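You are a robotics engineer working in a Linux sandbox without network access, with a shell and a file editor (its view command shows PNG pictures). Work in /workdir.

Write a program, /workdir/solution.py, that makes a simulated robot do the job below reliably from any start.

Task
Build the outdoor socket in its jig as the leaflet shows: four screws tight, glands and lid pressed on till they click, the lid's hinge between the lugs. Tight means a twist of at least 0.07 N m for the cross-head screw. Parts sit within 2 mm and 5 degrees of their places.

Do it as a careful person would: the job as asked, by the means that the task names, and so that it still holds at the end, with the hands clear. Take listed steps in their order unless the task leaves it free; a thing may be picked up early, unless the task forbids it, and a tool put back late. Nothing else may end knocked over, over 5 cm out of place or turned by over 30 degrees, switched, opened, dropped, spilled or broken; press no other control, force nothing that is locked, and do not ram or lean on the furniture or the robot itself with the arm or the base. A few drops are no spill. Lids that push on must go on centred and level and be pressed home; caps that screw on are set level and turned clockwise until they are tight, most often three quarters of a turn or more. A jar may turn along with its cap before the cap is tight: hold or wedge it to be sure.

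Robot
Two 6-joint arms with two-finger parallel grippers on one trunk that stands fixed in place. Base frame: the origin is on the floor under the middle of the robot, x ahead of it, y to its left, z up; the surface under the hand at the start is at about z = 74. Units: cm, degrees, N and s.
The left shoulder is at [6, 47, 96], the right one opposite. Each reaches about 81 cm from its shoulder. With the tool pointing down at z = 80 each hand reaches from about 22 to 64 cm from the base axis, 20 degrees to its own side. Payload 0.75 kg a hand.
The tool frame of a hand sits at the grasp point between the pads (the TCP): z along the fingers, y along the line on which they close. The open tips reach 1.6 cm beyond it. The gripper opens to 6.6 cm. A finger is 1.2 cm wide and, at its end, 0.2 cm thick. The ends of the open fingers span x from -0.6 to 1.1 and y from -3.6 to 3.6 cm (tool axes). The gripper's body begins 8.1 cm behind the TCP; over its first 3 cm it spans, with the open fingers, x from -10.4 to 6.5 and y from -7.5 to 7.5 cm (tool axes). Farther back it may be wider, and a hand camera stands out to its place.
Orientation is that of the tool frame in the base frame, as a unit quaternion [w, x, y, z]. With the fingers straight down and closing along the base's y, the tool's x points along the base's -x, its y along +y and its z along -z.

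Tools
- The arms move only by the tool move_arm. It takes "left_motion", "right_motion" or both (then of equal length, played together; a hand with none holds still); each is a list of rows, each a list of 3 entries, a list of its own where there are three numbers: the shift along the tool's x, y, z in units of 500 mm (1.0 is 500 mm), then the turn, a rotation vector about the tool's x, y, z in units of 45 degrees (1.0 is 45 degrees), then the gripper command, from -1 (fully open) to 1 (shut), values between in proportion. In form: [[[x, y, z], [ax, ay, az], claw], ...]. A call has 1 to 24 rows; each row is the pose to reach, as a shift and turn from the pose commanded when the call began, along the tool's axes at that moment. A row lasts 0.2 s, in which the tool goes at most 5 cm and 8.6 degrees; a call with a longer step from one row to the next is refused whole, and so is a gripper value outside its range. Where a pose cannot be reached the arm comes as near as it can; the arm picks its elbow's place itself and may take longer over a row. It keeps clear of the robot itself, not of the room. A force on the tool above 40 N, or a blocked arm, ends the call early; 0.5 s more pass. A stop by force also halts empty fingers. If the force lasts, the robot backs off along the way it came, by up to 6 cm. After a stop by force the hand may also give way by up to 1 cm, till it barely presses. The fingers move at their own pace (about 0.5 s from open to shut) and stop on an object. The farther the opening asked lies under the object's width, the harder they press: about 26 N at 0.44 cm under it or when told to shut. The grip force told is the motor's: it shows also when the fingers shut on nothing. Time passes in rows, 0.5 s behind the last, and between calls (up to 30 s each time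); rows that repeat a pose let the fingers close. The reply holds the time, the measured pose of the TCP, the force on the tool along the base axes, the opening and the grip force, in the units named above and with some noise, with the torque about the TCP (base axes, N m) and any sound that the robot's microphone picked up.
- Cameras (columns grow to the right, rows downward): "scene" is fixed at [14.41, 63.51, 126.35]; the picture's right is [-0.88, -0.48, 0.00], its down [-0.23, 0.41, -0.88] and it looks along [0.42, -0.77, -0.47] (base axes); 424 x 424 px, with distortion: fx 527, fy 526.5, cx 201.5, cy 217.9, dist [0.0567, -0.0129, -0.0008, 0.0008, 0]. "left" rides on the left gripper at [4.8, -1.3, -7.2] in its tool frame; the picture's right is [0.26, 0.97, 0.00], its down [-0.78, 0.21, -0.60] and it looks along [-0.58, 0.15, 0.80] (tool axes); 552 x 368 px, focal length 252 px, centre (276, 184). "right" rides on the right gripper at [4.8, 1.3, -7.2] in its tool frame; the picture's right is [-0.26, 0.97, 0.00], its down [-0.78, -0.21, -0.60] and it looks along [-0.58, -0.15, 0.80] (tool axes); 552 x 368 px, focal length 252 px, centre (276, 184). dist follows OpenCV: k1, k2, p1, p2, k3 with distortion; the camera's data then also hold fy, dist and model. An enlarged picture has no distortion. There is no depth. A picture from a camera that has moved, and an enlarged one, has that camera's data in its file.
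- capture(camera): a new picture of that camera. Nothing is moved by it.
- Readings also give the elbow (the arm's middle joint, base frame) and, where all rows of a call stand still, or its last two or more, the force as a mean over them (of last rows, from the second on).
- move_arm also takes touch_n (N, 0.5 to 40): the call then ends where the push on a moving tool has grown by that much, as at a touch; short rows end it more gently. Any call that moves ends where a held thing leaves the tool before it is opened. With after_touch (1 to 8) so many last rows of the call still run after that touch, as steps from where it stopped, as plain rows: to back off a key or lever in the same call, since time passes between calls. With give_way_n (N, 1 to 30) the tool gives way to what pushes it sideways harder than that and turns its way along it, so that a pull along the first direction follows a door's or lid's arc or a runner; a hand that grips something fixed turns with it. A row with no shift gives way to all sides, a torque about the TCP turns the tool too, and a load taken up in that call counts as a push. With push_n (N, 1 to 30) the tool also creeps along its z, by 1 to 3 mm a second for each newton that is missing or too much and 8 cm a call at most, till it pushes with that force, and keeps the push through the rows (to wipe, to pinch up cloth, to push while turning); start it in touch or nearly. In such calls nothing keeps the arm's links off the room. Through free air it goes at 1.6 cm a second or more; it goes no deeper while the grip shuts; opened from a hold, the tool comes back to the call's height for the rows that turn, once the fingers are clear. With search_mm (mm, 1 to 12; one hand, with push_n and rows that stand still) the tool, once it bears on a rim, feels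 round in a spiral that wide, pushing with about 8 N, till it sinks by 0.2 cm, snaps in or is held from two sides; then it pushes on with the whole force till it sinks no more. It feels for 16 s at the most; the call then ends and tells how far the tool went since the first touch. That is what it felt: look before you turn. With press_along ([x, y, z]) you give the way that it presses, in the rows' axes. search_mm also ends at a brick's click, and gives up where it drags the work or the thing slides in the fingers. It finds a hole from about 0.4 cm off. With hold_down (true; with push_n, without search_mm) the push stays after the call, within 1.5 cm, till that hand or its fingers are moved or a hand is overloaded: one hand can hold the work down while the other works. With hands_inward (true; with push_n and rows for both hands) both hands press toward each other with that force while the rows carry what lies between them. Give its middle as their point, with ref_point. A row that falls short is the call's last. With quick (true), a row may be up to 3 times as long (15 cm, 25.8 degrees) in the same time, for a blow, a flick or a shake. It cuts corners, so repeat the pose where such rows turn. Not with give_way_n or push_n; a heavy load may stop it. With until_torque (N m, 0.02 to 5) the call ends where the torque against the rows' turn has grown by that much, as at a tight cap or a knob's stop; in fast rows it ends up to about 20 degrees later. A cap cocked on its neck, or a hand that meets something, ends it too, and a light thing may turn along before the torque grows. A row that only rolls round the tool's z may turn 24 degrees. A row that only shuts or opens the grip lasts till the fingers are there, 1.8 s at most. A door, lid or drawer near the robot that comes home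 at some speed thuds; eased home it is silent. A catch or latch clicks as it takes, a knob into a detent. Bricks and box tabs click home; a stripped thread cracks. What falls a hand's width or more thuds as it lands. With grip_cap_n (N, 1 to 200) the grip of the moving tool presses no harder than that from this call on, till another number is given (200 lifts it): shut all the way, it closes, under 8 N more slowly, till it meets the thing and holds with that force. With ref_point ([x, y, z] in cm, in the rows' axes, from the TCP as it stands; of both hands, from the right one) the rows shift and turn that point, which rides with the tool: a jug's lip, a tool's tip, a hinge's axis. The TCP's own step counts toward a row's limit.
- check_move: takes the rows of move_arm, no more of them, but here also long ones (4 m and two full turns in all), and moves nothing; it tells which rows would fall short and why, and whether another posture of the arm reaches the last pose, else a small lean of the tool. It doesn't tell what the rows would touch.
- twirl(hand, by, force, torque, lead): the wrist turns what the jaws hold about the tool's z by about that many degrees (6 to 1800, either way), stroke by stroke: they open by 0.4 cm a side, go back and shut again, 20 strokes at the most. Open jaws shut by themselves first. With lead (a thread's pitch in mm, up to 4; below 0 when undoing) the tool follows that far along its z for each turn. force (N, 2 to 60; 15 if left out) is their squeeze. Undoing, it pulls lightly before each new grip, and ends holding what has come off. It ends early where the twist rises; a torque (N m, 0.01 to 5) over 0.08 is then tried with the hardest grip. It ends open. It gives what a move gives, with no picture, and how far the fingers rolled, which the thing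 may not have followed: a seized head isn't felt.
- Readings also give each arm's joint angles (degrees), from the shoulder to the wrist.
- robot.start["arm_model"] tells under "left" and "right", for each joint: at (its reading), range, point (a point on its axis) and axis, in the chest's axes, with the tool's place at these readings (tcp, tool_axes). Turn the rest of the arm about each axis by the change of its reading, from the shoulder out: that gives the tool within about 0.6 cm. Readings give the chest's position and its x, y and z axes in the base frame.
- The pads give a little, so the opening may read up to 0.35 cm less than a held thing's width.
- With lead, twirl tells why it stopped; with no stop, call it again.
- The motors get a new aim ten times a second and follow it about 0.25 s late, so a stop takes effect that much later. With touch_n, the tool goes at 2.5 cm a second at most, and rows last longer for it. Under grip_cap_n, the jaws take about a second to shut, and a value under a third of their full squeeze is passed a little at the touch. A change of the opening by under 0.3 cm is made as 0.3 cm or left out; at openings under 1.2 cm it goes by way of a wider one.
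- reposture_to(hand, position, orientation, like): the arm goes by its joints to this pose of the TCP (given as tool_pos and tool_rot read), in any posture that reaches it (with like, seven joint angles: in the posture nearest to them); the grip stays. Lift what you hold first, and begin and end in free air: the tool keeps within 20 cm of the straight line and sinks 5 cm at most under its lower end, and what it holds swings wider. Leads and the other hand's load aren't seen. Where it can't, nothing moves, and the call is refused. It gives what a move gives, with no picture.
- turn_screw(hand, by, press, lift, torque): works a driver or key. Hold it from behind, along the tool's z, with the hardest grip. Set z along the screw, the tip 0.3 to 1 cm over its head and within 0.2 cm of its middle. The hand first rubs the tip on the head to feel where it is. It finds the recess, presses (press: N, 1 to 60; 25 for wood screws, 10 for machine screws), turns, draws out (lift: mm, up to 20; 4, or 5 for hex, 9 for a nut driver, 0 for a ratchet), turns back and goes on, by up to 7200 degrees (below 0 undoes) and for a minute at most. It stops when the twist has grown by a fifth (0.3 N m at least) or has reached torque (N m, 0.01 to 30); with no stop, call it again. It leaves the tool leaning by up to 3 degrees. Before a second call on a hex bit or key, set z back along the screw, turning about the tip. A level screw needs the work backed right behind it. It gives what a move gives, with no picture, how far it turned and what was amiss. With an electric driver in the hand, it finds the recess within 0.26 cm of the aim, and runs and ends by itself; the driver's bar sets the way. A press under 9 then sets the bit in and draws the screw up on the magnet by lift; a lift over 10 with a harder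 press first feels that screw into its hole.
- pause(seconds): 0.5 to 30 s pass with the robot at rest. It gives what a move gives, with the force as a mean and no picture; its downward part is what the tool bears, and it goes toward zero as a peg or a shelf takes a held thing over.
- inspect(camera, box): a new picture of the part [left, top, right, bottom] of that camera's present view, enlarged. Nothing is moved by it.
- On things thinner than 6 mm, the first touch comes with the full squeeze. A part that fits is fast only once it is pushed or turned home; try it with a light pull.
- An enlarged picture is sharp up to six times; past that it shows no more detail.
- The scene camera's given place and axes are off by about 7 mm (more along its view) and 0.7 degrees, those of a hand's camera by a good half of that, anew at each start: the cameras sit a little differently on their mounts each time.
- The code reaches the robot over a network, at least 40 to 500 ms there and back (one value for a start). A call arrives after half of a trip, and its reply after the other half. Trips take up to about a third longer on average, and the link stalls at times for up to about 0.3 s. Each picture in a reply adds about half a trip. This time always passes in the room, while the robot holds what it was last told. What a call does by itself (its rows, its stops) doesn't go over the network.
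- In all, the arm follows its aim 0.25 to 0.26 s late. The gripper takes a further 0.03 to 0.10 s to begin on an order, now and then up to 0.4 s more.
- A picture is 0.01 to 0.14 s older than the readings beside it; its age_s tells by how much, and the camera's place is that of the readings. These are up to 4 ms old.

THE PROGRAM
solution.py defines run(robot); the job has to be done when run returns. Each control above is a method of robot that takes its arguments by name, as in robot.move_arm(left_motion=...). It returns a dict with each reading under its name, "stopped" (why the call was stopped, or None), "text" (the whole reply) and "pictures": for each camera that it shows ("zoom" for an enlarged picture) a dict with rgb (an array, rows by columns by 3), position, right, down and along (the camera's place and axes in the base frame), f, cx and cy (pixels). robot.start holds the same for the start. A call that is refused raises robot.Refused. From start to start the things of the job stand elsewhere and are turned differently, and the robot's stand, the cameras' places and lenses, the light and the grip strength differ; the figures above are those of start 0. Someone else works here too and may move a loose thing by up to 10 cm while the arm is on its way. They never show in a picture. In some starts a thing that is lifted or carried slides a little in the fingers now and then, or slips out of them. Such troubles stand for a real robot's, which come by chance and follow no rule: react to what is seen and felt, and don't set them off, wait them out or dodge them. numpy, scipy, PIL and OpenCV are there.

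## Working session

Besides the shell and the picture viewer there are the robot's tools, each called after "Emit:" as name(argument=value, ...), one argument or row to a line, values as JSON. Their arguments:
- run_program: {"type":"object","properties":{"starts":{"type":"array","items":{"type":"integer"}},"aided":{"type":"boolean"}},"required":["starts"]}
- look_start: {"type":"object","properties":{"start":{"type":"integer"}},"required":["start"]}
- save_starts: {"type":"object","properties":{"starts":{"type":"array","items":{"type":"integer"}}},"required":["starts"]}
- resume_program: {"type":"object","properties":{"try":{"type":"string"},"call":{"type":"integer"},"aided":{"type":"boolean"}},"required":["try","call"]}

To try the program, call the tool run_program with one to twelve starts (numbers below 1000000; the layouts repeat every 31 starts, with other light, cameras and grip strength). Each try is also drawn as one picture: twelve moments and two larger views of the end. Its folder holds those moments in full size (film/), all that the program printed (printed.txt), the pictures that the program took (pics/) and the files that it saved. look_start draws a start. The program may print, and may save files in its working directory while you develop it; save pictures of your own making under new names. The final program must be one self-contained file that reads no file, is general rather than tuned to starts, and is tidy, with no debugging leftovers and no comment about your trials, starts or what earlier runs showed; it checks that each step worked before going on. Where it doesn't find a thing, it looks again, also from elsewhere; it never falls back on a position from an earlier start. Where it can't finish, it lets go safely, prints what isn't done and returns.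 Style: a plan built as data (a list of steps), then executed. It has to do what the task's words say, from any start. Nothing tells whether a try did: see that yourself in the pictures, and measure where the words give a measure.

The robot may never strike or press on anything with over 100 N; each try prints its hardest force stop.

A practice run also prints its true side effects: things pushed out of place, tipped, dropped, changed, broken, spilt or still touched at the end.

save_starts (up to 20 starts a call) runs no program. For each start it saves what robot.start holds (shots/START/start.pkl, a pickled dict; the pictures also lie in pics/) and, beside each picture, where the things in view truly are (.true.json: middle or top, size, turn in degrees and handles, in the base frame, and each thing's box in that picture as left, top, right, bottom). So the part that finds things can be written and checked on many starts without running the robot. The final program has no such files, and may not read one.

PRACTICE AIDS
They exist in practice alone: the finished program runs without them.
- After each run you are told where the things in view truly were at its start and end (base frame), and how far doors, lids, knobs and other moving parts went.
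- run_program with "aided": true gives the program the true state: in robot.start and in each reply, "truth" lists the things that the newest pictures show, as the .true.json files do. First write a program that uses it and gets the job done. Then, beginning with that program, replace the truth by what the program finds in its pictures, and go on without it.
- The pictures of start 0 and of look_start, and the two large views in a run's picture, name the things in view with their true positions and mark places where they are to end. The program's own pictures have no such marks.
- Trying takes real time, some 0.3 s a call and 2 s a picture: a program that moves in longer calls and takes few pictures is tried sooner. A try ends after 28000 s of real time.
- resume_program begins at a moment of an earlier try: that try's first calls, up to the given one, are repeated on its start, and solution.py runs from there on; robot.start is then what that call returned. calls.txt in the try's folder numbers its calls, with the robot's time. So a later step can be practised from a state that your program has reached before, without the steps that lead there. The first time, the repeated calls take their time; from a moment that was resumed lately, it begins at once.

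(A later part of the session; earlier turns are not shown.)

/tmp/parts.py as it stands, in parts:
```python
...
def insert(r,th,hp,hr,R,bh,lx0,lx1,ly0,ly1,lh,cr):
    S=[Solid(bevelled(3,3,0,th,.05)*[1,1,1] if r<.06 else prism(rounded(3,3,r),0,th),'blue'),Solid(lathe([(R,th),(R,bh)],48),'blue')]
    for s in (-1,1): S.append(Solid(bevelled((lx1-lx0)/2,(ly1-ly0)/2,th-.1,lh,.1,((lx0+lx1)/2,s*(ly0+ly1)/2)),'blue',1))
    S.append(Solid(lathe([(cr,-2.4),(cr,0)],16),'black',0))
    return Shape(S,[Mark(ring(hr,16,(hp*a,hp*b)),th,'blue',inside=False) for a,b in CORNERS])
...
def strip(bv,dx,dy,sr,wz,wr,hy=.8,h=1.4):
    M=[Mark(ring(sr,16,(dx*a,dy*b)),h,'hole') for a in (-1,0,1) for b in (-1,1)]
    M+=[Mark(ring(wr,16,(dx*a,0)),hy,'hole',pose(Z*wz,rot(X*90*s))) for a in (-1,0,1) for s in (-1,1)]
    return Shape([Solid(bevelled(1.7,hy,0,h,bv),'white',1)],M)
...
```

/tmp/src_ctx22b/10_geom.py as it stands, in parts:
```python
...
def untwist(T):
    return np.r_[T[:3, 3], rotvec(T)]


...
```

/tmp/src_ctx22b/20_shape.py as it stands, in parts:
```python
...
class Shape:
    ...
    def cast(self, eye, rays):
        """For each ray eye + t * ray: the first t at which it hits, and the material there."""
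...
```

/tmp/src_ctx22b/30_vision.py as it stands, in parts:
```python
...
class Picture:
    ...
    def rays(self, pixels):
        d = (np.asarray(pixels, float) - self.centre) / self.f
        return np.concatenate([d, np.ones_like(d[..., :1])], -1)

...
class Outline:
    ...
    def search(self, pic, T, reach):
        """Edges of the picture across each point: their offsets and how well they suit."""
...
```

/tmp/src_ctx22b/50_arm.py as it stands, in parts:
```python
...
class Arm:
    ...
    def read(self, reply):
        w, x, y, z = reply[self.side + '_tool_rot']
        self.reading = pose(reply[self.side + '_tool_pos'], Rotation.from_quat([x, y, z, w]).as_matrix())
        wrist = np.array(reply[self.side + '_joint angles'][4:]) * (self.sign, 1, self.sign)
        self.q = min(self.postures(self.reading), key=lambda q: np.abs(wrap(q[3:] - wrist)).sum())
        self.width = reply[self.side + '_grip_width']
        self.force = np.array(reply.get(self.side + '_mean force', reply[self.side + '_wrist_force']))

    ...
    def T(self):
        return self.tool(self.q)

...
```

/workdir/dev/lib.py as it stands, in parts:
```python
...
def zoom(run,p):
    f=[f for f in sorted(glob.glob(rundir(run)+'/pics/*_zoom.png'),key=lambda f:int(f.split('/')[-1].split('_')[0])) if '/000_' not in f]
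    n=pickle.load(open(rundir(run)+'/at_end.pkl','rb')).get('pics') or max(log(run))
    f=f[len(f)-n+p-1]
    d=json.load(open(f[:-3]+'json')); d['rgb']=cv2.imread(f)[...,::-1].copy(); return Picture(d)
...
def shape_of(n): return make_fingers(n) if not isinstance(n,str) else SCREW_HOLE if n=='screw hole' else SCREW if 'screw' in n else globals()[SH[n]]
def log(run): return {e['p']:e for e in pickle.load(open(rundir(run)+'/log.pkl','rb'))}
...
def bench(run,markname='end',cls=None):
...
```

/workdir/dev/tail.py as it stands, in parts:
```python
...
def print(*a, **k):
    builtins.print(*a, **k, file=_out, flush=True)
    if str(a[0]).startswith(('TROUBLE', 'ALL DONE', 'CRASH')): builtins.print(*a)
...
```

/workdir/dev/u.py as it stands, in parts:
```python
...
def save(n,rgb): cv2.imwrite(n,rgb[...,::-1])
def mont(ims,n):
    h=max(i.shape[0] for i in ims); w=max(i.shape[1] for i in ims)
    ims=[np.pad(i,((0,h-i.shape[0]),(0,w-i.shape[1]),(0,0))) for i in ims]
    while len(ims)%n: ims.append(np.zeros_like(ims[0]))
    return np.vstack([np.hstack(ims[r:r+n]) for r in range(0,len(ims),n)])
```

View /tmp/a.png

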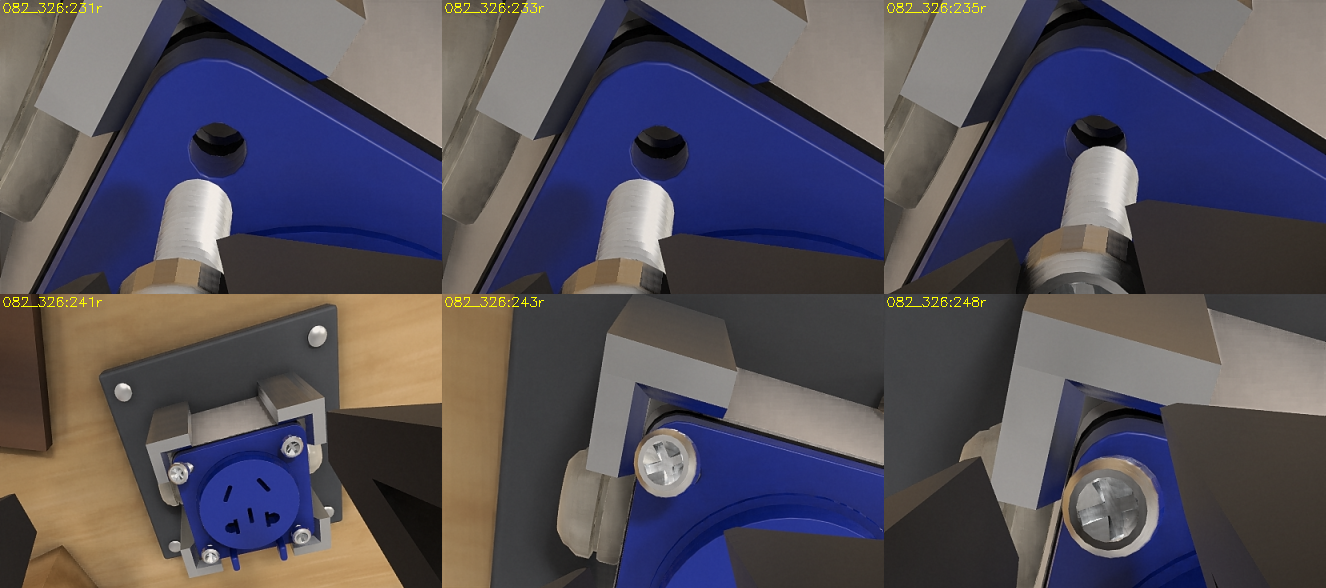

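```bash
cd /workdir; export OMP_NUM_THREADS=1 OPENBLAS_NUM_THREADS=1; awk "/^STEP 12 /,/^STEP 13 /" runs/082_start326/dev.txt | grep -v "chi \|jaws\|MARK\|doubt\|review\|CHECK" | grep -v "screw 4 0.[0-4]" | cut -c1-170 | sed -n 120,215p; cat > /tmp/q.py <<'E'
import re,glob,numpy as np
rows=[]
for f in sorted(glob.glob('/workdir/runs/0[78][0-9]_start*/dev.txt')):
    if int(f.split('/')[-2][:3])<77: continue
    t=open(f).read()
    for m in re.finditer(r'^STEP (9|10|11|12) .*?(?=^STEP |\Z)',t,re.S|re.M):
        s=m.group(0); L=s.split('\n')
        lean=re.search(r"plan \('screw \d', \(False,\), '\w+', (\d+)",s)
        i=next((k for k,l in enumerate(L) if 'feel left' in l and any('line up' in x for x in L[max(k-2,0):k])),None)
        if i is None: continue
        j=i
        while 'feel left' in L[j+1]: j+=1
        sh=float(re.search(r'short (-?[\d.]+)',L[j]).group(1)); fz=float(L[j].rsplit('[',1)[1].strip(' ]').split()[-1])
        sc=[(float(a),int(b)) for a,b in re.findall(r'sees screw \d ([\d.]+) n(\d+) reach 0.2',"\n".join(L[:i]))]
        rows.append((f.split('/')[-2],m.group(1),int(lean.group(1)),sh,fz,'wriggle' in L[j+1],sc[-1] if sc else None,'TROUBLE' in s))
print(len(rows))
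sh=np.array([r[3] for r in rows]); fz=np.array([r[4] for r in rows])
print(np.histogram(sh,np.arange(-.3,1.8,.1)))
for r in rows:
    if r[3]>0.2 or r[6] is None or r[6][0]<0.68 or r[6][1]<70: print(r)
import collections; print(collections.Counter(r[2] for r in rows))
E
python3 /tmp/q.py
```

```text
  [981 p263] r sees screw 4 0.72 n56 reach 0.2 d [-0.12 -0.07 -0.13] [ -7.5 -10.9  -0.1]
  [981 p263] r sees screw 4 0.70 n59 reach 0.2 d [-0.18 -0.12 -0.1 ] [ -1.  -20.1   3.6]
  swing 0.74 n54 ev 21 tilt 11
  [985 p264] r sees jig 0.73 n1688 reach 0.3 d [ 0.03 -0.   -0.01] [-0.2  0.1 -0.1]
  [990 p266] r sees jig 0.84 n1322 reach 0.3 d [-0.06  0.01 -0.  ] [-0.2  0.5 -0. ]
  [995 p268] r sees jig 0.77 n1407 reach 0.3 d [ 0.02 -0.06  0.01] [-0.2  0.2 -0.1]
TROUBLE in 12 stand screw 4 in its hole : the screw 4 does not sit right
  [1000 p270] r sees jig 0.86 n1238 reach 0.3 d [-0.06  0.    0.  ] [-0.1  0.4 -0. ]
  [1005 p275] r sees screw 4 0.62 n133 reach 1.3 d [-0.09 -0.03  0.01] [ 0.9 -0.7 -0.5]
  [1005 p275] r sees screw 4 0.74 n132 reach 1.3 d [ 0.01 -0.07 -0.34] [1.9 5.3 9.7]
  [1006 p276] r sees screw 4 0.52 n113 reach 1.3 d [ 0.27 -0.03  0.24] [-0.2 -0.   6. ]
[1007] plan ('screw 4', (False,), 'right', 52, array([-0. ,  0. , -0.4]), 'n', array([48.27, -7.13]), 105, array([ 0.73,  0.3 , -0.62]), True)
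  [1011 p278] r sees screw 4 0.64 n74 reach 1.2 d [ 0.06 -0.04 -0.01] [ 1.7 -2.2  1.9]
  [1013 p279] r sees screw 4 0.64 n121 reach 0.3 d [-0.01 -0.05  0.03] [ 4.1 -3.3  0.4]
[1014] settle (array([ 0.07, -0.03, -0.11]), array([-0.02, -0.19,  0.08]))
   feel left 0.07 short -0.02 [ 0.04 -0.07 -0.02] [ 0.1  0.1 -0.1]
   feel left -0.05 short -0.04 [ 0.04 -0.07 -0.04] [-0.8 -0.9  1.3]
   feel left -0.17 short -0.06 [ 0.05 -0.07 -0.06] [-1.7 -1.1  2.5]
   feel left -0.29 short -0.07 [ 0.05 -0.07 -0.07] [-1.8 -1.4  3.8]
  [1022 p280] r sees screw 4 0.52 n123 reach 0.3 d [-0.14 -0.09  0.18] [ 2.1 -1.3  7.1]
  [1022 p280] r sees screw 4 0.84 n109 reach 0.8 d [-0.43 -0.47  1.38] [  5.7 -21.2   6.4]
[1022] pick (True, 0.77, array([-0.03,  0.19,  0.03, -0.12,  0.17,  0.24]))
  [1027 p281] r sees jig 0.74 n566 reach 0.3 d [-0.02 -0.09 -0.  ] [-0.2 -0.1 -0.1]
  [1028 p282] r sees screw hole 0.26 n74 reach 0.3 d [0.11 0.21 0.27] [-0.  -0.1  0. ]
  [1029 p283] r sees screw 4 0.87 n93 reach 0.2 d [ 0.07 -0.06  0.08] [-2.9 -0.5  0. ]
  [1030 p284] r sees screw hole 0.53 n76 reach 0.2 d [ 0.05  0.03 -0.  ] [0.  0.2 0. ]
  line up [-0.06  0.08  1.11] [-2.5 -0.6  0.6]
   bearing 2 [ 0.1 -0.2 -0.4] [-0.05 -0.02 -0.08] [-0.03 -0.08 -0.09  0.68 -0.17 -0.74]
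   bearing 3 [ 0.4  0.6 -0.1] [0.04 0.05 0.02] [-0.02 -0.06 -0.09  0.73 -0.17 -0.79]
   bearing 4 [ 0.9  0.1 -0.2] [ 0.06 -0.01  0.19] [-0.01 -0.1  -0.09  0.85 -0.1  -0.91]
   bearing 5 [ 1.   0.4 -0.1] [0.02 0.01 0.13] [-0.02 -0.15 -0.09  0.88 -0.11 -0.9 ]
[1036] settle (array([0.02, 0.  , 0.13]), array([ 0.17, -0.01, -0.07]))
  [1037 p285] r sees screw 4 0.90 n94 reach 0.2 d [-0.07  0.04  0.04] [-1.5  0.3 -0. ]
  [1038 p286] r sees screw hole 0.46 n73 reach 0.2 d [ 0.05 -0.02  0.2 ] [-0.  -0.4 -0. ]
  line up [-0.07 -0.02  0.17] [-1.4  0.2 -0.1]
   bearing 2 [ 0.1 -0.1 -0.2] [-0.04 -0.01 -0.01] [-0.14  0.03  0.01 -1.28  0.02  1.26]
[1041] settle (array([-0.04, -0.01, -0.01]), array([ 0.14, -0.03,  0.07]))
  [1042 p287] r sees screw 4 0.91 n94 reach 0.2 d [-0.01  0.01  0.01] [-0.6  0.1 -0. ]
  [1043 p288] r sees screw hole 0.32 n74 reach 0.2 d [-0.05 -0.09  0.07] [ 0.1 -0.9  0.1]
  line up [-0.06 -0.02  0.  ] [-0.5  0.1  0.1]
   feel left 1.25 short 1.25 [-0.07 -0.03  1.25] [-0.1 -0.4  0.4]
   feel left 1.00 short 0.94 [-0.11 -0.06  0.94] [-0.5 -0.5  0.2]
   feel left 0.75 short 0.87 [-0.03 -0.06  0.87] [-0.5 -0.8  2.1]
   wriggle [0. 0. 0.] [0. 0. 0.] [0.28 0.13 0.55] [-2.3 -2.4  4.2]
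   wriggle [0. 0. 0.] [-0.25 -0.13  0.  ] [ 0.26 -0.05  0.58] [5.4 3.6 1.3]
   wriggle [0.14 0.   0.  ] [-0.25 -0.04  0.  ] [ 0.31 -0.12  0.55] [ 1.2 -0.2  5.8]
   wriggle [0.14 0.   0.  ] [-0.42  0.08  0.  ] [ 0.32 -0.08  0.53] [ 1.4 -1.4  4.9]
   wriggle [-0.12  0.08  0.  ] [-0.3   0.08  0.  ] [ 0.31 -0.07  0.52] [ 2.4 -1.2  4.4]
   wriggle [-0.12  0.08  0.  ] [-0.55  0.24  0.  ] [ 0.3  -0.09  0.52] [ 4.3 -0.2  2.9]
   wriggle [ 0.04 -0.14  0.  ] [-0.4   0.21  0.  ] [ 0.32 -0.08  0.5 ] [ 2.7 -0.4  4.8]
   wriggle [ 0.04 -0.14  0.  ] [-0.65  0.15  0.  ] [-0.2  -0.13  0.68] [3.4 1.4 1.3]
   wriggle [0.04 0.14 0.  ] [-0.2   0.07  0.  ] [0.1  0.33 0.52] [-1.8 -3.   4.1]
   wriggle [0.04 0.14 0.  ] [-0.26 -0.12  0.  ] [0.07 0.3  0.51] [2.5 3.4 3.2]
   wriggle [-0.12 -0.08  0.  ] [-0.14 -0.14  0.  ] [-0.08  0.05  0.53] [1.7 3.2 0.6]
   wriggle [-0.12 -0.08  0.  ] [-0.18 -0.28  0.  ] [-0.11 -0.05  0.49] [1.  1.8 4.6]
  [1060 p289] r sees screw 4 0.63 n15 reach 0.2 d [-0.09  0.18 -0.19] [-2.   0.3  1.7]
  [1060 p289] r sees screw 4 0.59 n114 reach 0.2 d [-0.08 -0.07 -0.13] [-8.   0.7 -1.8]
  [1060 p289] r sees screw 4 0.81 n94 reach 0.2 d [-0.4   0.01  0.45] [-14.4  11.3  14.2]
  [1060 p289] r sees screw 4 0.79 n95 reach 0.2 d [-0.27  0.05  0.46] [-9.4  7.7  3.2]
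  [1060 p289] r sees screw 4 0.66 n112 reach 0.2 d [-0.22  0.03  0.22] [-7.8 10.1  2.1]
  [1060 p289] r sees screw 4 0.70 n107 reach 0.2 d [-0.12  0.04  0.17] [-5.9  8.3 -1.1]
  [1060 p289] r sees screw 4 0.89 n89 reach 0.2 d [0.02 0.08 0.22] [-0.9  4.8 -0.7]
  [1060 p289] r sees screw 4 0.78 n108 reach 0.2 d [-0.4  -0.06  0.14] [13.4  9.5  3.7]
  [1060 p289] r sees screw 4 0.76 n112 reach 0.2 d [-0.58 -0.11  0.23] [22.8 -0.7  1.7]
  [1060 p289] r sees screw 4 0.57 n27 reach 0.2 d [0.02 0.13 0.26] [-1.1  1.6 -3.3]
  swing 0.89 n89 ev 49 tilt 50
  [1061 p290] r sees screw 4 0.64 n93 reach 0.2 d [-0.11 -0.11  0.34] [-0.7  0.2 -0.1]
  [1061 p290] r sees screw 4 0.87 n88 reach 0.8 d [-1.   -0.08  0.67] [-8.2 -3.9  0.7]
  [1062 p291] r sees screw hole 0.28 n74 reach 0.2 d [-0.14  0.11  0.16] [ 0.6 -0.8  0. ]
  line up [-0.23 -0.02  0.58] [-1.3  0.4  0.3]
   bearing 2 [-0.1  0.1  0.3] [ 0.05 -0.01  0.07] [-0.16 -0.14 -0.15  0.9  -0.1  -0.95]
   bearing 3 [-0.3 -0.1  0.3] [ 0.02 -0.   -0.02] [-0.14 -0.11 -0.14  0.8  -0.   -0.81]
[1066] settle (array([ 0.02, -0.01, -0.02]), array([ 0.07, -0.18, -0.16]))
  [1067 p292] r sees screw 4 0.70 n93 reach 0.2 d [-0.17 -0.01  0.08] [-1.3  0.1 -0. ]
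  [1068 p293] r sees screw hole 0.35 n75 reach 0.2 d [-0.15  0.14  0.19] [ 0.7 -0.9  0. ]
  line up [-0.16 -0.06  0.06] [-1.2 -0.1 -0.2]
[1070] settle (array([-0.01,  0.01, -0.04]), array([-0.05, -0.03, -0.25]))
  [1071 p294] r sees screw 4 0.71 n92 reach 0.2 d [-0.15 -0.04  0.07] [-0.2  0.2 -0. ]
  [1072 p295] r sees screw hole 0.39 n77 reach 0.2 d [-0.17  0.16  0.18] [ 0.7 -0.8  0. ]
  line up [-0.17 -0.03  0.03] [-0.2  0.2 -0.3]
[1073] settle (array([-0.02, -0.02,  0.07]), array([-0.05, -0.11,  0.04]))
  [1074 p296] r sees screw 4 0.71 n90 reach 0.2 d [-0.1  -0.02  0.04] [-0.1  0.1 -0. ]
  [1075 p297] r sees screw hole 0.34 n78 reach 0.2 d [-0.15  0.07  0.23] [ 0.6 -1.1  0. ]
  line up [-0.12 -0.05  0.11] [-0.2  0.   0. ]
   feel left 1.36 short 1.30 [0.04 0.04 1.3 ] [ 0.3 -0.3 -0.1]
   feel left 1.11 short 1.04 [0.05 0.03 1.04] [-0.   0.2 -0.2]
   feel left 0.86 short 0.87 [0.08 0.03 0.87] [0.2 0.3 0. ]
   feel left 0.61 short 0.86 [0.16 0.06 0.86] [-4.6 -3.3  4.3]
   wriggle [0. 0. 0.] [0. 0. 0.] [0.2  0.08 0.82] [-5.8 -6.6 10.4]
   wriggle [0. 0. 0.] [-0.2  -0.08  0.  ] [0.19 0.05 0.83] [-0.6  0.2  7.8]
   wriggle [0.14 0.   0.  ] [-0.2  -0.07  0.  ] [0.22 0.06 0.81] [-6.4 -5.4 11.6]
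   wriggle [0.14 0.   0.  ] [-0.27 -0.13  0.  ] [0.2  0.03 0.82] [-2.6 -2.7  8.6]
   wriggle [-0.12  0.08  0.  ] [-0.13 -0.07  0.  ] [0.21 0.04 0.81] [-3.1 -4.8  9.3]
   wriggle [-0.12  0.08  0.  ] [-0.38 -0.03  0.  ] [0.06 0.02 0.75] [ 0.6 -1.5  8.1]
   wriggle [ 0.04 -0.14  0.  ] [-0.28  0.02  0.  ] [ 0.03 -0.02  0.72] [-1.6 -0.6  9.6]
   wriggle [ 0.04 -0.14  0.  ] [-0.27 -0.1   0.  ] [ 0.06 -0.03  0.69] [0.4 0.5 6.6]
229
(array([ 0,  5, 61, 36, 12,  9,  1, 11, 56,  3,  3,  0,  0,  8, 20,  3,  1,
        0,  0,  0]), array([-3.00000000e-01, -2.00000000e-01, -1.00000000e-01,  5.55111512e-17,
        1.00000000e-01,  2.00000000e-01,  3.00000000e-01,  4.00000000e-01,
        5.00000000e-01,  6.00000000e-01,  7.00000000e-01,  8.00000000e-01,
        9.00000000e-01,  1.00000000e+00,  1.10000000e+00,  1.20000000e+00,
        1.30000000e+00,  1.40000000e+00,  1.50000000e+00,  1.60000000e+00,
        1.70000000e+00]))
('077_start213', '10', 22, 0.56, 2.3, True, (0.97, 96), True)
('077_start213', '12', 8, 0.55, 2.5, True, (0.84, 116), False)
('077_start266', '10', 22, 0.54, 3.2, True, (0.99, 224), False)
('077_start266', '11', 36, 1.11, 2.0, True, (0.96, 219), False)
('077_start272', '9', 29, 0.42, 3.3, True, (0.81, 222), False)
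('077_start272', '10', 22, 0.25, -0.5, False, (0.95, 223), False)
('077_start272', '11', 36, 1.12, 3.6, True, (0.96, 221), False)
('077_start273', '10', 36, 0.5, 2.1, True, (0.9, 216), False)
('077_start273', '12', 22, 0.55, 2.5, True, (0.99, 220), False)
('077_start274', '10', 36, 0.48, 3.9, True, (0.92, 200), False)
('077_start274', '12', 8, 0.5, 5.6, True, (0.91, 190), False)
('077_start275', '10', 22, 0.54, 3.5, True, (0.96, 226), False)
('077_start275', '11', 36, 1.11, 2.0, True, (0.94, 219), False)
('077_start275', '12', 8, 0.57, 2.5, True, (0.92, 227), False)
('077_start276', '9', 36, 0.22, 0.7, False, (0.75, 219), False)
('077_start276', '10', 36, 0.71, 2.5, True, (0.91, 220), False)
('077_start276', '11', 29, 1.16, 3.0, True, (0.96, 224), False)
('077_start277', '12', 8, 1.16, 7.4, True, (0.91, 232), False)
('077_start278', '9', 8, 0.54, 3.8, True, (0.8, 150), False)
('077_start278', '10', 15, 1.19, 2.4, True, (0.93, 127), False)
('077_start278', '11', 22, 0.56, 2.1, True, (0.97, 143), False)
('077_start278', '12', 8, 1.18, 2.6, True, (0.85, 157), True)
('078_start279', '9', 29, 0.5, 2.3, True, (0.75, 220), False)
('078_start279', '12', 15, 1.17, 2.1, True, (0.95, 226), False)
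('078_start280', '10', 22, 0.53, 2.3, True, (0.96, 223), False)
('078_start280', '11', 36, 0.44, 3.3, True, (0.97, 218), False)
('078_start282', '9', 29, 0.5, 5.2, True, (0.88, 168), False)
('078_start283', '9', 29, 0.41, 2.8, True, (0.81, 218), False)
('078_start283', '10', 22, 0.22, 2.6, False, (0.97, 223), False)
('078_start283', '11', 36, 0.58, 2.9, True, (0.97, 220), False)
('078_start283', '12', 8, 0.62, 3.4, True, (0.88, 232), False)
('078_start284', '10', 22, 0.51, 2.6, True, (0.99, 224), False)
('078_start285', '12', 8, 1.17, 5.2, True, (0.89, 235), False)
('078_start286', '9', 29, 0.41, 3.1, True, (0.9, 219), False)
('078_start286', '10', 22, 0.5, 3.7, True, (0.99, 223), False)
('078_start286', '11', 36, 1.12, 2.6, True, (1.0, 219), False)
('078_start286', '12', 8, 0.56, 3.1, True, (0.91, 219), False)
('078_start287', '9', 29, 1.03, 3.1, True, (0.8, 221), False)
('078_start287', '11', 36, 0.52, 3.4, True, (0.96, 220), False)
('078_start288', '10', 8, 0.59, 2.2, True, (0.89, 233), False)
('078_start288', '12', 8, 1.19, 2.5, True, (0.87, 226), False)
('078_start289', '11', 36, 0.58, 4.5, True, (0.97, 214), False)
('078_start289', '12', 8, 1.21, 3.4, True, (0.91, 227), False)
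('078_start290', '9', 15, 0.52, 5.6, True, (0.89, 215), False)
('078_start290', '10', 8, 0.57, 3.7, True, (0.89, 212), False)
('078_start290', '12', 8, 0.55, 6.6, True, (0.91, 204), False)
('079_start292', '10', 22, 0.79, 3.1, True, (0.98, 225), False)
('079_start292', '12', 8, 0.42, 2.7, True, (0.7, 233), False)
('079_start293', '9', 44, 1.02, 2.5, True, (0.77, 219), False)
('079_start293', '10', 22, 1.1, 3.1, True, (0.92, 228), False)
('079_start293', '11', 36, 0.54, 3.3, True, (0.98, 222), False)
('079_start294', '11', 22, 0.56, 7.4, True, (0.96, 223), False)
('079_start294', '12', 8, 0.54, 4.4, True, (0.93, 231), False)
('079_start295', '9', 29, 1.32, 3.8, True, (0.95, 109), True)
('079_start296', '9', 29, 0.29, 0.4, False, (0.84, 220), False)
('079_start296', '11', 36, 0.53, 3.9, True, (0.96, 217), False)
('079_start297', '9', 29, 0.46, 3.1, True, (0.93, 222), False)
('079_start297', '10', 22, 0.56, 2.2, True, (0.98, 226), False)
('079_start297', '11', 36, 0.52, 3.7, True, (0.95, 219), False)
('079_start297', '12', 8, 0.62, 4.6, True, (0.9, 231), False)
('079_start298', '11', 36, 0.49, 3.5, True, (0.97, 214), False)
('079_start299', '9', 44, 0.54, 2.0, True, (0.89, 197), False)
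('079_start299', '10', 22, 1.2, 2.8, True, (0.98, 103), False)
('079_start301', '9', 29, 0.46, 3.8, True, (0.95, 214), False)
('079_start301', '10', 22, 1.13, 3.0, True, (0.95, 196), False)
('079_start301', '12', 8, 0.58, 7.5, True, (0.86, 218), False)
('079_start302', '10', 22, 0.57, 2.5, True, (0.97, 225), False)
('080_start303', '11', 36, 0.48, 4.5, True, (0.97, 220), False)
('080_start303', '12', 8, 0.53, 2.6, True, (0.9, 226), False)
('080_start304', '9', 36, 1.09, 2.5, True, (0.84, 213), False)
('080_start304', '12', 22, 0.54, 2.3, True, (0.99, 218), False)
('080_start305', '10', 22, 1.18, 3.8, True, (0.97, 216), False)
('080_start305', '11', 15, 0.24, -0.5, False, (0.95, 221), False)
('080_start305', '12', 8, 0.73, 2.4, True, (0.86, 223), False)
('080_start306', '10', 22, 0.54, 4.4, True, (0.97, 213), False)
('080_start306', '11', 36, 0.51, 3.0, True, (0.97, 212), True)
('080_start306', '12', 8, 0.57, 2.2, True, (0.88, 212), False)
('080_start307', '9', 44, 0.22, 1.1, False, (0.71, 108), False)
('080_start307', '10', 36, 1.03, 2.5, True, (0.85, 193), False)
('080_start308', '11', 36, 0.55, 2.2, True, (0.97, 196), False)
('080_start309', '9', 8, 1.17, 4.1, True, (0.82, 234), False)
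('080_start309', '10', 15, 0.54, 3.9, True, (0.94, 227), False)
('080_start309', '12', 8, 0.55, 3.9, True, (0.88, 229), False)
('080_start310', '12', 8, 1.13, 2.6, True, (0.89, 229), False)
('080_start312', '9', 29, 0.47, 2.9, True, (0.88, 222), False)
('080_start313', '9', 29, 1.05, 2.5, True, (0.91, 222), False)
('080_start313', '11', 15, 1.19, 3.9, True, (0.93, 228), False)
('080_start314', '9', 29, 1.07, 2.1, True, (0.86, 221), False)
('080_start314', '11', 36, 1.18, 3.0, True, (0.95, 219), False)
('080_start314', '12', 8, 0.58, 5.5, True, (0.89, 232), False)
('082_start315', '10', 22, 0.52, 4.5, True, (0.98, 227), False)
('082_start315', '12', 8, 1.09, 2.2, True, (0.92, 235), False)
('082_start316', '9', 44, 0.66, 2.9, True, (0.93, 117), False)
('082_start316', '12', 8, 0.53, 2.5, True, (0.82, 196), False)
('082_start317', '9', 29, 0.22, 3.9, False, (0.83, 132), False)
('082_start317', '12', 8, 1.13, 6.8, True, (0.89, 153), False)
('082_start318', '9', 29, 1.01, 2.5, True, (0.87, 212), False)
('082_start318', '11', 36, 0.5, 2.7, True, (0.96, 212), False)
('082_start319', '9', 15, 0.59, 3.0, True, (0.95, 225), False)
('082_start319', '11', 22, 0.51, 5.7, True, (0.97, 224), False)
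('082_start320', '9', 29, 0.52, 3.7, True, (0.82, 222), False)
('082_start320', '10', 22, 0.54, 2.6, True, (0.95, 227), False)
('082_start320', '12', 8, 1.21, 3.6, True, (0.85, 235), False)
('082_start321', '12', 8, 0.57, 3.4, True, (0.91, 216), False)
('082_start322', '9', 29, 0.5, 2.2, True, (0.87, 222), False)
('082_start322', '12', 8, 0.51, 2.7, True, (0.93, 217), False)
('082_start325', '9', 8, 0.54, 4.7, True, (0.83, 233), False)
('082_start325', '10', 15, 0.51, 3.9, True, (0.92, 227), False)
('082_start325', '12', 8, 0.55, 4.0, True, (0.89, 234), False)
('082_start326', '9', 29, 1.19, 2.1, True, (0.82, 90), False)
('082_start326', '10', 22, 0.59, 2.2, True, (1.0, 51), False)
('082_start326', '11', 36, 0.51, 3.1, True, (0.95, 102), False)
('082_start326', '12', 8, 0.36, 5.0, False, (0.82, 78), True)
Counter({8: 57, 22: 56, 29: 47, 36: 45, 15: 17, 44: 7})
```

```bash
cd /workdir; export OMP_NUM_THREADS=1 OPENBLAS_NUM_THREADS=1; cat > /tmp/q.py <<'E'
import sys; sys.path.insert(0,'/workdir/dev')
from lib import *
run='082_start326'
L=log(run)
for p in (278,279,280,283,287,289,290,296):
    e=L[p]
    print(p,[(t['name'].split()[-1],t['centre'],t.get('tilt'),t.get('yaw')) for t in e['truth'] if ('cross-head' in t['name'] and t['centre'][0]<50.3 and t['centre'][1]<-5.5)])
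b=bench(run,'s12')
for a in b.arms: print(untwist(a.camera))
b=bench('082_start325','s12')
for a in b.arms: print(untwist(a.camera))
E
python3 /tmp/q.py; python3 dev/vv.py 3 0.8 082_326:279 082_326:280 082_326:283 082_326:287 082_326:290 082_326:296 082_326:234 082_325:230 082_325:231; grep -n "SCREW\b\|_SCREW" src/40_parts.py; grep calib runs/082_start326/dev.txt; awk "/^STEP 12 /,/^STEP 13 /" runs/082_start325/dev.txt | grep "sees screw 4" | head
```

```text
278 [('screw', [48.8, -6.6, 81.9], 122, -69.0)]
279 [('screw', [48.8, -6.6, 81.9], 122, -69.0)]
280 [('screw', [48.5, -6.6, 84.8], 118, -63.0)]
283 [('screw', [47.6, -7.2, 83.7], 38, 127.0)]
287 [('screw', [47.7, -7.3, 82.5], 36, 127.0)]
289 [('screw', [47.5, -7.2, 83.1], 61, 122.0)]
290 [('screw', [47.5, -7.2, 83.1], 61, 122.0)]
296 [('screw', [48.0, -7.2, 82.4], 60, 122.0)]
[  4.603  -1.369  -6.805 -31.448 -23.813  71.921]
[  3.512   1.26   -5.985 -25.899 -33.511 100.726]
[  4.506  -1.514  -7.015 -31.355 -23.904  72.877]
[  4.768   0.952  -6.804 -25.755 -33.431 101.132]
145:SCREW, STANDING_SCREW, LYING_SCREW = make_screw(), make_standing_screw(), make_lying_screw()
  calib left 0.9600069366092965 [-0.22 -0.01  0.43 -0.25  0.47 -0.35]
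  calib right 0.9996295400276177 [ 0.37  0.39  1.76 -0.29  0.15 -0.01]
  [611 p162] r sees screw 4 0.75 n151 reach 0.7 d [-0.03 -0.01 -0.03] [-0.1  0.1 -0.2]
  [613 p163] r sees screw 4 0.71 n182 reach 0.4 d [0.03 0.03 0.06] [-0.   0.3 -0. ]
  [618 p164] r sees screw 4 0.91 n229 reach 0.3 d [ 0.04  0.05 -0.08] [1.5 3.2 0.1]
  [624 p167] r sees screw 4 0.90 n236 reach 0.2 d [-0.03 -0.02  0.04] [ 0. -0.  0.]
  [632 p169] r sees screw 4 0.89 n234 reach 0.2 d [-0.01 -0.    0.01] [ 0.1  0.  -0. ]
  [646 p171] r sees screw 4 0.51 n95 reach 0.2 d [-0.11 -0.04  0.13] [-7.5 10.7 -5.1]
  [646 p171] r sees screw 4 0.59 n82 reach 0.2 d [-0.1   0.04  0.07] [-10.3   3.9 -10.6]
  [646 p171] r sees screw 4 0.63 n84 reach 0.2 d [-0.14 -0.07  0.18] [-0.9 -4.4 -4.3]
  [646 p171] r sees screw 4 0.76 n128 reach 0.2 d [0.03 0.06 0.16] [1.9 1.4 1.7]
  [646 p171] r sees screw 4 0.76 n128 reach 0.2 d [0.01 0.03 0.13] [-1.3 -1.1 -1.3]Traceback (most recent call last):
  File "/workdir/dev/vv.py", line 7, in <module>
    L=log(run); p=int(q.rstrip('r')); pic=zoom(run,p); im=pic.rgb.copy()
                                          ~~~~^^^^^^^
  File "/workdir/dev/lib.py", line 61, in zoom
    f=f[len(f)-n+p-1]
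      ~^^^^^^^^^^^^^^
IndexError: list index out of range
```

View /tmp/a.png

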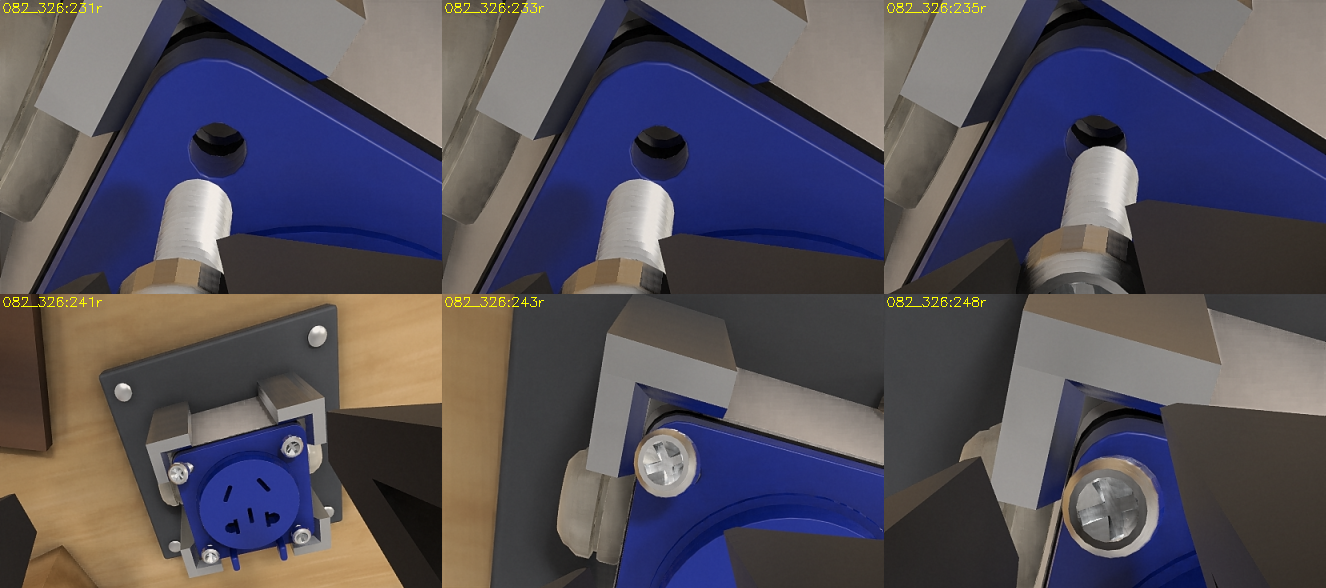

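```bash
cd /workdir; export OMP_NUM_THREADS=1 OPENBLAS_NUM_THREADS=1; python3 dev/vv.py 3 0.8 082_326:279 082_326:283 082_326:287 082_326:296 082_326:234 082_325:169; sed -n 110,150p src/40_parts.py; sed -n 45,135p src/30_vision.py
```

```text
def make_driver():
    """Its origin is the tip of its bit."""
    solids = [Solid(bevelled(2.1, 2.06, 11.41, 22, 0.57), 'blue', 1),
              Solid(lathe([(0.7, 8.6), (1.49, 9.68), (1.49, 11.4)], 24), 'black', 1),
              Solid(bevelled(1.57, 0.394, 10.11, 11.0, 0.1, (-1.57, 0)), 'red', 1),
              Solid(lathe([(0.08, 0), (0.29, 0.72), (0.29, 2.1)], 24), 'black', 1),
              Solid(lathe([(0.34, 2.1), (0.34, 8.6)], 24), 'black', 1)]
    return Shape(solids, [Mark(rounded(1.5, 3.09), 2.1, 'black', pose(Z * 15.9, rot(X * 90 * s))) for s in (-1, 1)])


def make_block():
    """The tool block with the hand driver in it, about the hole for the electric one."""
    handle = lathe([(1.0, 2.9), (1.48, 8.7), (1.5, 11.3), (1.1, 12.6)], 24, (0, -8.15))
    return Shape([Solid(prism(rounded(3.5, 9.5, 0, (0, -4.2)), -7, 0), 'wood', 0), Solid(handle, 'yellow', 1)],
                 [Mark(ring(0.55, 24), 0, 'hole')])


@functools.lru_cache(maxsize=8)
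def make_fingers(opening):
    """The fingers in the tool's frame.  Only their straight front part gives an outline."""
    solids = []
    for s in (-1, 1):
        def section(back):
            return [(x, s * (opening / 2 + y), 1.6 - back) for x in (-0.11 - 0.36 * back, 0.86 + 0.205 * back)
                    for y in (0.1 * back, 0.23 + 0.432 * back)]
        root = [(x, s * (opening / 2 + y), z)
                for x, z in ((-2.7, -4.3), (2.9, -3.7), (2.9, -4.8), (2.1, -6.8), (-2.1, -6.8)) for y in (0.6, 2.7)]
        solids += [Solid(section(0) + section(3.6), 'black', 1), Solid(section(3.5) + root, 'black', 0)]
    return Shape(solids)


JIG, BOX, STRIP, GASKET, INSERT, LID = make_jig(), make_box(), make_strip(), make_gasket(), make_insert(), make_lid()
GLAND, DRIVER, BLOCK = make_gland(), make_driver(), make_block()
SCREW, STANDING_SCREW, LYING_SCREW = make_screw(), make_standing_screw(), make_lying_screw()
BORE = Shape([Solid(prism(ring(0.55), -0.1, 0), 'wood', 0)], BLOCK.marks)
SCREW_HOLE = Shape([Solid(prism(ring(0.24), -0.1, 0), 'blue', 0)], [Mark(ring(0.24, 24), 0, 'blue', inside=False)])
STAND = Shape([Solid(prism(rounded(4.5, 8.5), -1.3, 0), 'brown', 1)])
REST = Shape([Solid(prism(rounded(4, 2), -1.3, -1.0), 'wood', 0)] +
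             [Solid(prism(rounded(0.4, 1.9, 0, (x, 0)), -1.0, 0), 'wood', 0) for x in (-2.7, 2.7)])
        d, m = shape.cast(back[:3, 3], rays @ back[:3, :3].T)
        near = d < depth
        depth[near], material[near], owner[near] = d[near], m[near], i
    return depth, material, owner


def along_edges(pic, T, a, b, spacing):
    """Evenly spaced points on the segments a-b, and the segment that each lies on."""
    length = norm(pic.pixels(apply(T, a)) - pic.pixels(apply(T, b)), axis=1)
    length = np.minimum(length, 1500) * (np.minimum(apply(T, a)[:, 2], apply(T, b)[:, 2]) > 1)
    ends = np.cumsum(length)
    s = np.arange(spacing / 2, ends[-1] if len(ends) else 0, spacing)
    i = np.searchsorted(ends, s)
    return b[i] + (a[i] - b[i]) * ((ends[i] - s) / length[i])[:, None], i


class Outline:
    """The edges that a shape at pose T (camera frame) shows among other shapes."""

    def __init__(self, pic, shape, T, others=(), spacing=4.0):
        eye = inv(T)[:3, 3]
        rows = [np.zeros((0, 14))]
        for piece in shape.solids + shape.marks:
            a, b, out, extra = piece.edges(eye)
            if len(a):
                sunk = extra[:, None] * piece.up if isinstance(piece, Mark) else np.zeros_like(a)
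                kind = np.full(len(a), 2) if isinstance(piece, Mark) else extra
                rows.append(np.c_[a, b, out, sunk, kind, np.full(len(a), piece.material)])
        rows = np.vstack(rows)
        top, i = along_edges(pic, T, rows[:, 0:3], rows[:, 3:6], spacing)
        seen = pic.holds(pic.pixels(apply(T, top)))
        top, rows = top[seen], rows[i[seen]]
        self.P, self.D = top - rows[:, 9:12], unit(rows[:, 3:6] - rows[:, 0:3])
        kind, material = rows[:, 12].astype(int), rows[:, 13].astype(int)
        u, n = self.project(pic, T)
        outward = pic.pixels(apply(T, self.P + 0.01 * rows[:, 6:9])) - u
        self.D[np.sum(outward * n, 1) < 0] *= -1
        n = self.project(pic, T)[1]
        C = apply(T, top)
        u, z, count = pic.pixels(C), C[:, 2], len(C)
        scene = [(shape, T)] + list(others)
        depth, met, owner = cast(scene, pic.rays(np.vstack([u - 1.2 * n, u + 1.2 * n])))
        d_in, d_out, m_in, m_out = depth[:count], depth[count:], met[:count], met[count:]
        slack = 0.03 + 5 * z / pic.f
        grazed = (owner[:count] == 0) & (kind == 0) & (m_in == material)
        free = np.minimum(d_in + 3 * grazed, d_out) > z - slack
        own = (d_in < z + 6 * slack) & (owner[:count] == 0)
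        m_in = np.where(kind == 2, material, m_in)
        differs = (m_in != m_out) | (kind == 2)
        mine = (m_in <= m_out) | (kind == 2)
        known = differs & ~(np.isinf(d_out) & pic.off_bench(u) & (kind != 2))
        self.look = np.where(mine[:, None], LOOK[m_in], -LOOK[m_out]) * known[:, None]
        keep = free & ((kind == 2) | own & (differs | (kind == 1) | (d_out > z + 0.25 + slack)))
        dark = (MATERIAL['black'], MATERIAL['slate'])
        keep &= ~(np.isin(m_in, dark) & np.isin(m_out, dark) & (kind != 2))
        keep &= ~((kind == 1) & (m_in != material))
        if others:
            wide = cast(others, pic.rays(np.vstack([u - 5 * n, u + 5 * n])))[0].reshape(2, -1)
            keep &= wide.min(0) > z - 0.6
        self.P, self.D, self.look = self.P[keep], self.D[keep], self.look[keep]
        self.signed = self.look.any(1)

    def project(self, pic, T):
        """Pixels of the points, and the edges' outward normals there."""
        u = pic.pixels(apply(T, self.P))
        t = unit(pic.pixels(apply(T, self.P + 0.01 * self.D)) - u)
        return u, np.c_[t[:, 1], -t[:, 0]]

    def slopes(self, pic, T, pivot):
        """How far each point moves along its normal per cm and per degree about the pivot."""
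        _, n = self.project(pic, T)
        C = apply(T, self.P)
        g = np.c_[n, -np.sum(n * C[:, :2], 1) / C[:, 2]] * (pic.f / C[:, 2:])
        g = g @ T[:3, :3]
        return np.c_[g, np.radians(np.cross(self.P - pivot, g))]

    def search(self, pic, T, reach):
        """Edges of the picture across each point: their offsets and how well they suit."""
        u, n = self.project(pic, T)
        s = np.arange(-reach - 3, reach + 4)
        t = np.c_[-n[:, 1], n[:, 0]]
        line = u[:, None] + s[:, None] * n[:, None]
        c = sum(pic.colours(line + k * t[:, None]) for k in (-1.5, 0, 1.5)) / 3
        step = np.log(c[:, :-4] + 10) - np.log(c[:, 4:] + 10)
        slope = c[:, 1:-3] - c[:, 3:-1]
        plain = np.where(self.signed[:, None], 0.25, 0.6) * norm(step, axis=2) / 1.7
        suits = np.einsum('nsk,nk->ns', step, self.look)
        suits = np.where(self.signed[:, None], np.maximum(suits, plain * 0.6), plain)
        g = norm(slope, axis=2)
        left, mid, right = g[:, :-2], g[:, 1:-1], g[:, 2:]
        peak = (mid >= left) & (mid > right)
```

View /tmp/a.png

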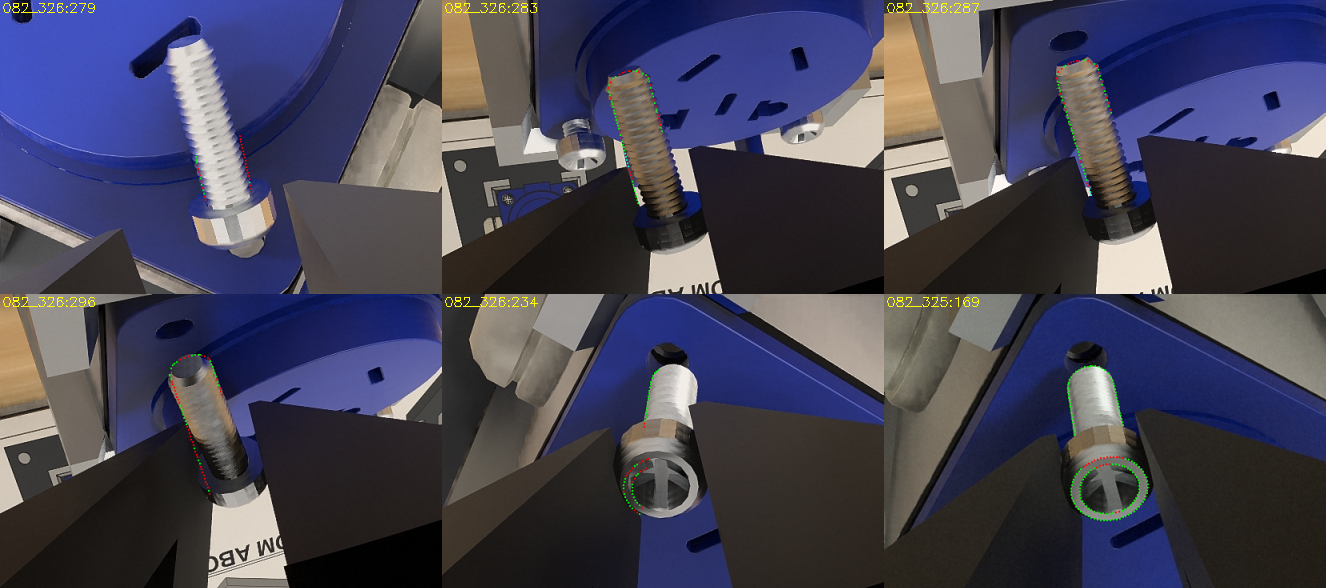

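```bash
cd /workdir; export OMP_NUM_THREADS=1 OPENBLAS_NUM_THREADS=1; cat > /tmp/q.py <<'E'
import sys; sys.path.insert(0,'/workdir/dev')
from lib import *
ims=[]
for run,ps in (('082_start326',(234,229,157)),('082_start325',(169,164,100))):
  L=log(run)
  for p in ps:
    if p==157: p=[k for k,e in L.items() if e['side']=='left' and e['name']=='screw 1' and e['others'][0][0]<1][1]
    if p==100: p=[k for k,e in L.items() if e['side']=='left' and 'screw' in e['name'] and e['others'][0][0]<1][1]
    e=L[p]; pic=zoom(run,p); im=pic.rgb.copy(); print(p,e['others'][0][0],[o[0] for o in e['others']], untwist(e['camera']@e['T']))
    g=np.mgrid[0:pic.size[1],0:pic.size[0]].reshape(2,-1).T[:,::-1]
    d,m,o=cast([(shape_of(n),T) for n,T in e['others'][:1]],pic.rays(g)); M=(o>=0).reshape(pic.size[1],-1).astype(np.uint8)
    cv2.drawContours(im,cv2.findContours(M,cv2.RETR_LIST,cv2.CHAIN_APPROX_NONE)[0],-1,(255,0,0),1)
    ims.append(cv2.resize(im,None,fx=.8,fy=.8,interpolation=cv2.INTER_AREA))
save('/tmp/a.png',mont(ims,3))
E
python3 /tmp/q.py; grep -h "calib" runs/0[78]*_start*/dev.txt | awk '{print $2,$3,$0}' | sed 's/\[/ /;s/\]/ /' | awk '{print $1, substr($2,1,4), $6,$7,$8}' | sort -k5 -n | awk 'NR<6||NR>150' | tail -25
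```

```text
234 0.77 [0.77, 'jig', 'box', 'insert', 'gasket', 'terminal strip', 'left gland'] [  0.248  -0.047   1.333 174.804  24.253 -15.342]
229 0.77 [0.77, 'stand'] [  0.222   0.015   1.217 176.567  24.323 -15.975]
left 0.99 -0.14 -0.07 0.65
right 0.96 0.35 0.25 0.65
right 0.96 0.35 0.25 0.65
right 0.98 -0.17 -0.13 0.68
right 0.93 -0.1 0.09 0.69
right 0.99 -0.1 0.08 0.69
left 0.95 0.02 -0.28 0.71
right 0.98 0.1 0.45 0.74
left 0.92 -0.15 -0.16 0.79
left 0.95 0.11 0.02 0.8
left 0.99 -0.14 -0.16 0.8
right 0.89 0.09 0.07 0.81
right 0.99 0.08 0.07 0.81
left 0.97 -0. 0.24 0.89
left 0.97 -0.29 0.08 0.89
left 0.98 -0.29 -0.02 0.9
left 0.91 -0.18 0.06 1.06
left 0.98 -0.19 0.06 1.07
right 1.0 -0.46 0.24 1.07
left 0.87 -0.01 0.51 1.11
left 0.88 -0.02 0.5 1.11
left 0.99 -0.01 0.51 1.11
left 0.99 -0.01 0.51 1.11
right 0.99 -0.19 -0.19 1.3
right 0.99 0.37 0.39 1.76Traceback (most recent call last):
  File "/tmp/q.py", line 7, in <module>
    if p==157: p=[k for k,e in L.items() if e['side']=='left' and e['name']=='screw 1' and e['others'][0][0]<1][1]
                 ~~~~~~~~~~~~~~~~~~~~~~~~~~~~~~~~~~~~~~~~~~~~~~~~~~~~~~~~~~~~~~~~~~~~~~~~~~~~~~~~~~~~~~~~~~~~~~^^^
IndexError: list index out of range
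```

View /tmp/a.png

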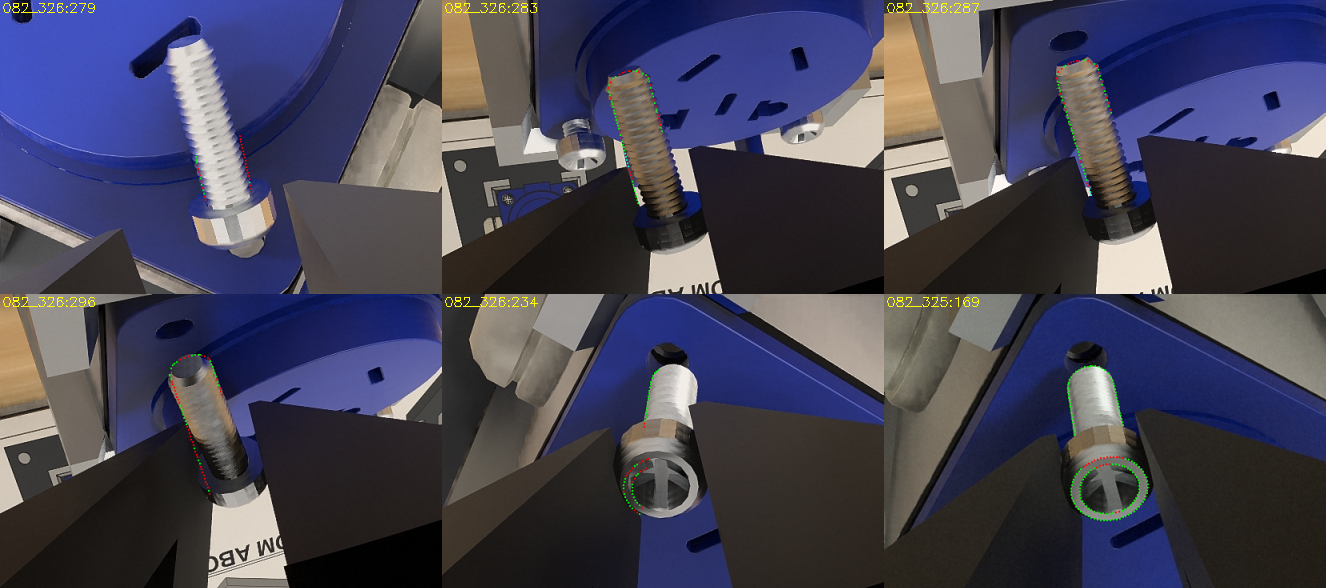

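```bash
cd /workdir; export OMP_NUM_THREADS=1 OPENBLAS_NUM_THREADS=1; cat > /tmp/q.py <<'E'
import sys; sys.path.insert(0,'/workdir/dev')
from lib import *
ims=[]
for run,ps in (('082_start326',(234,229,227)),('082_start325',(169,164,163))):
  L=log(run)
  for p in ps:
    e=L[p]; pic=zoom(run,p); im=pic.rgb.copy(); print(p,e['side'],e['others'][0][0],[o[0] for o in e['others']], untwist(e['camera']@e['T']))
    g=np.mgrid[0:pic.size[1],0:pic.size[0]].reshape(2,-1).T[:,::-1]
    d,m,o=cast([(shape_of(n),T) for n,T in e['others'][:1]],pic.rays(g)); M=(o>=0).reshape(pic.size[1],-1).astype(np.uint8)
    cv2.drawContours(im,cv2.findContours(M,cv2.RETR_LIST,cv2.CHAIN_APPROX_NONE)[0],-1,(255,0,0),1)
    ims.append(cv2.resize(im,None,fx=.8,fy=.8,interpolation=cv2.INTER_AREA))
save('/tmp/a.png',mont(ims,3))
E
python3 /tmp/q.py; grep "plan ('screw" runs/082_start326/dev.txt | cut -c1-60 | head -4
```

```text
234 right 0.77 [0.77, 'jig', 'box', 'insert', 'gasket', 'terminal strip', 'left gland'] [  0.248  -0.047   1.333 174.804  24.253 -15.342]
229 right 0.77 [0.77, 'stand'] [  0.222   0.015   1.217 176.567  24.323 -15.975]
227 right 1.62 [1.62, 'stand'] [   0.377    0.296    2.309 -177.012  -24.089   12.21 ]
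169 right 0.8 [0.8, 'jig', 'box', 'insert', 'gasket', 'terminal strip', 'left gland', 'left gland'] [   0.384    0.013    1.191 -122.197 -121.967    4.149]
164 right 0.8 [0.8, 'stand'] [   0.348    0.006    1.245 -122.104 -121.878    4.124]
163 right 1.59 [1.59, 'stand'] [   0.248    0.11     2.293 -122.73  -123.815    7.713]
[704] plan ('screw 1', (False,), 'right', 29, array([-0. ,  
[753] plan ('screw 2', (False,), 'right', 22, array([-0. , -
[816] plan ('screw 3', (False,), 'right', 36, array([-0. ,  
[860] plan ('screw 4', (False,), 'right', 8, array([-0. , -0
```

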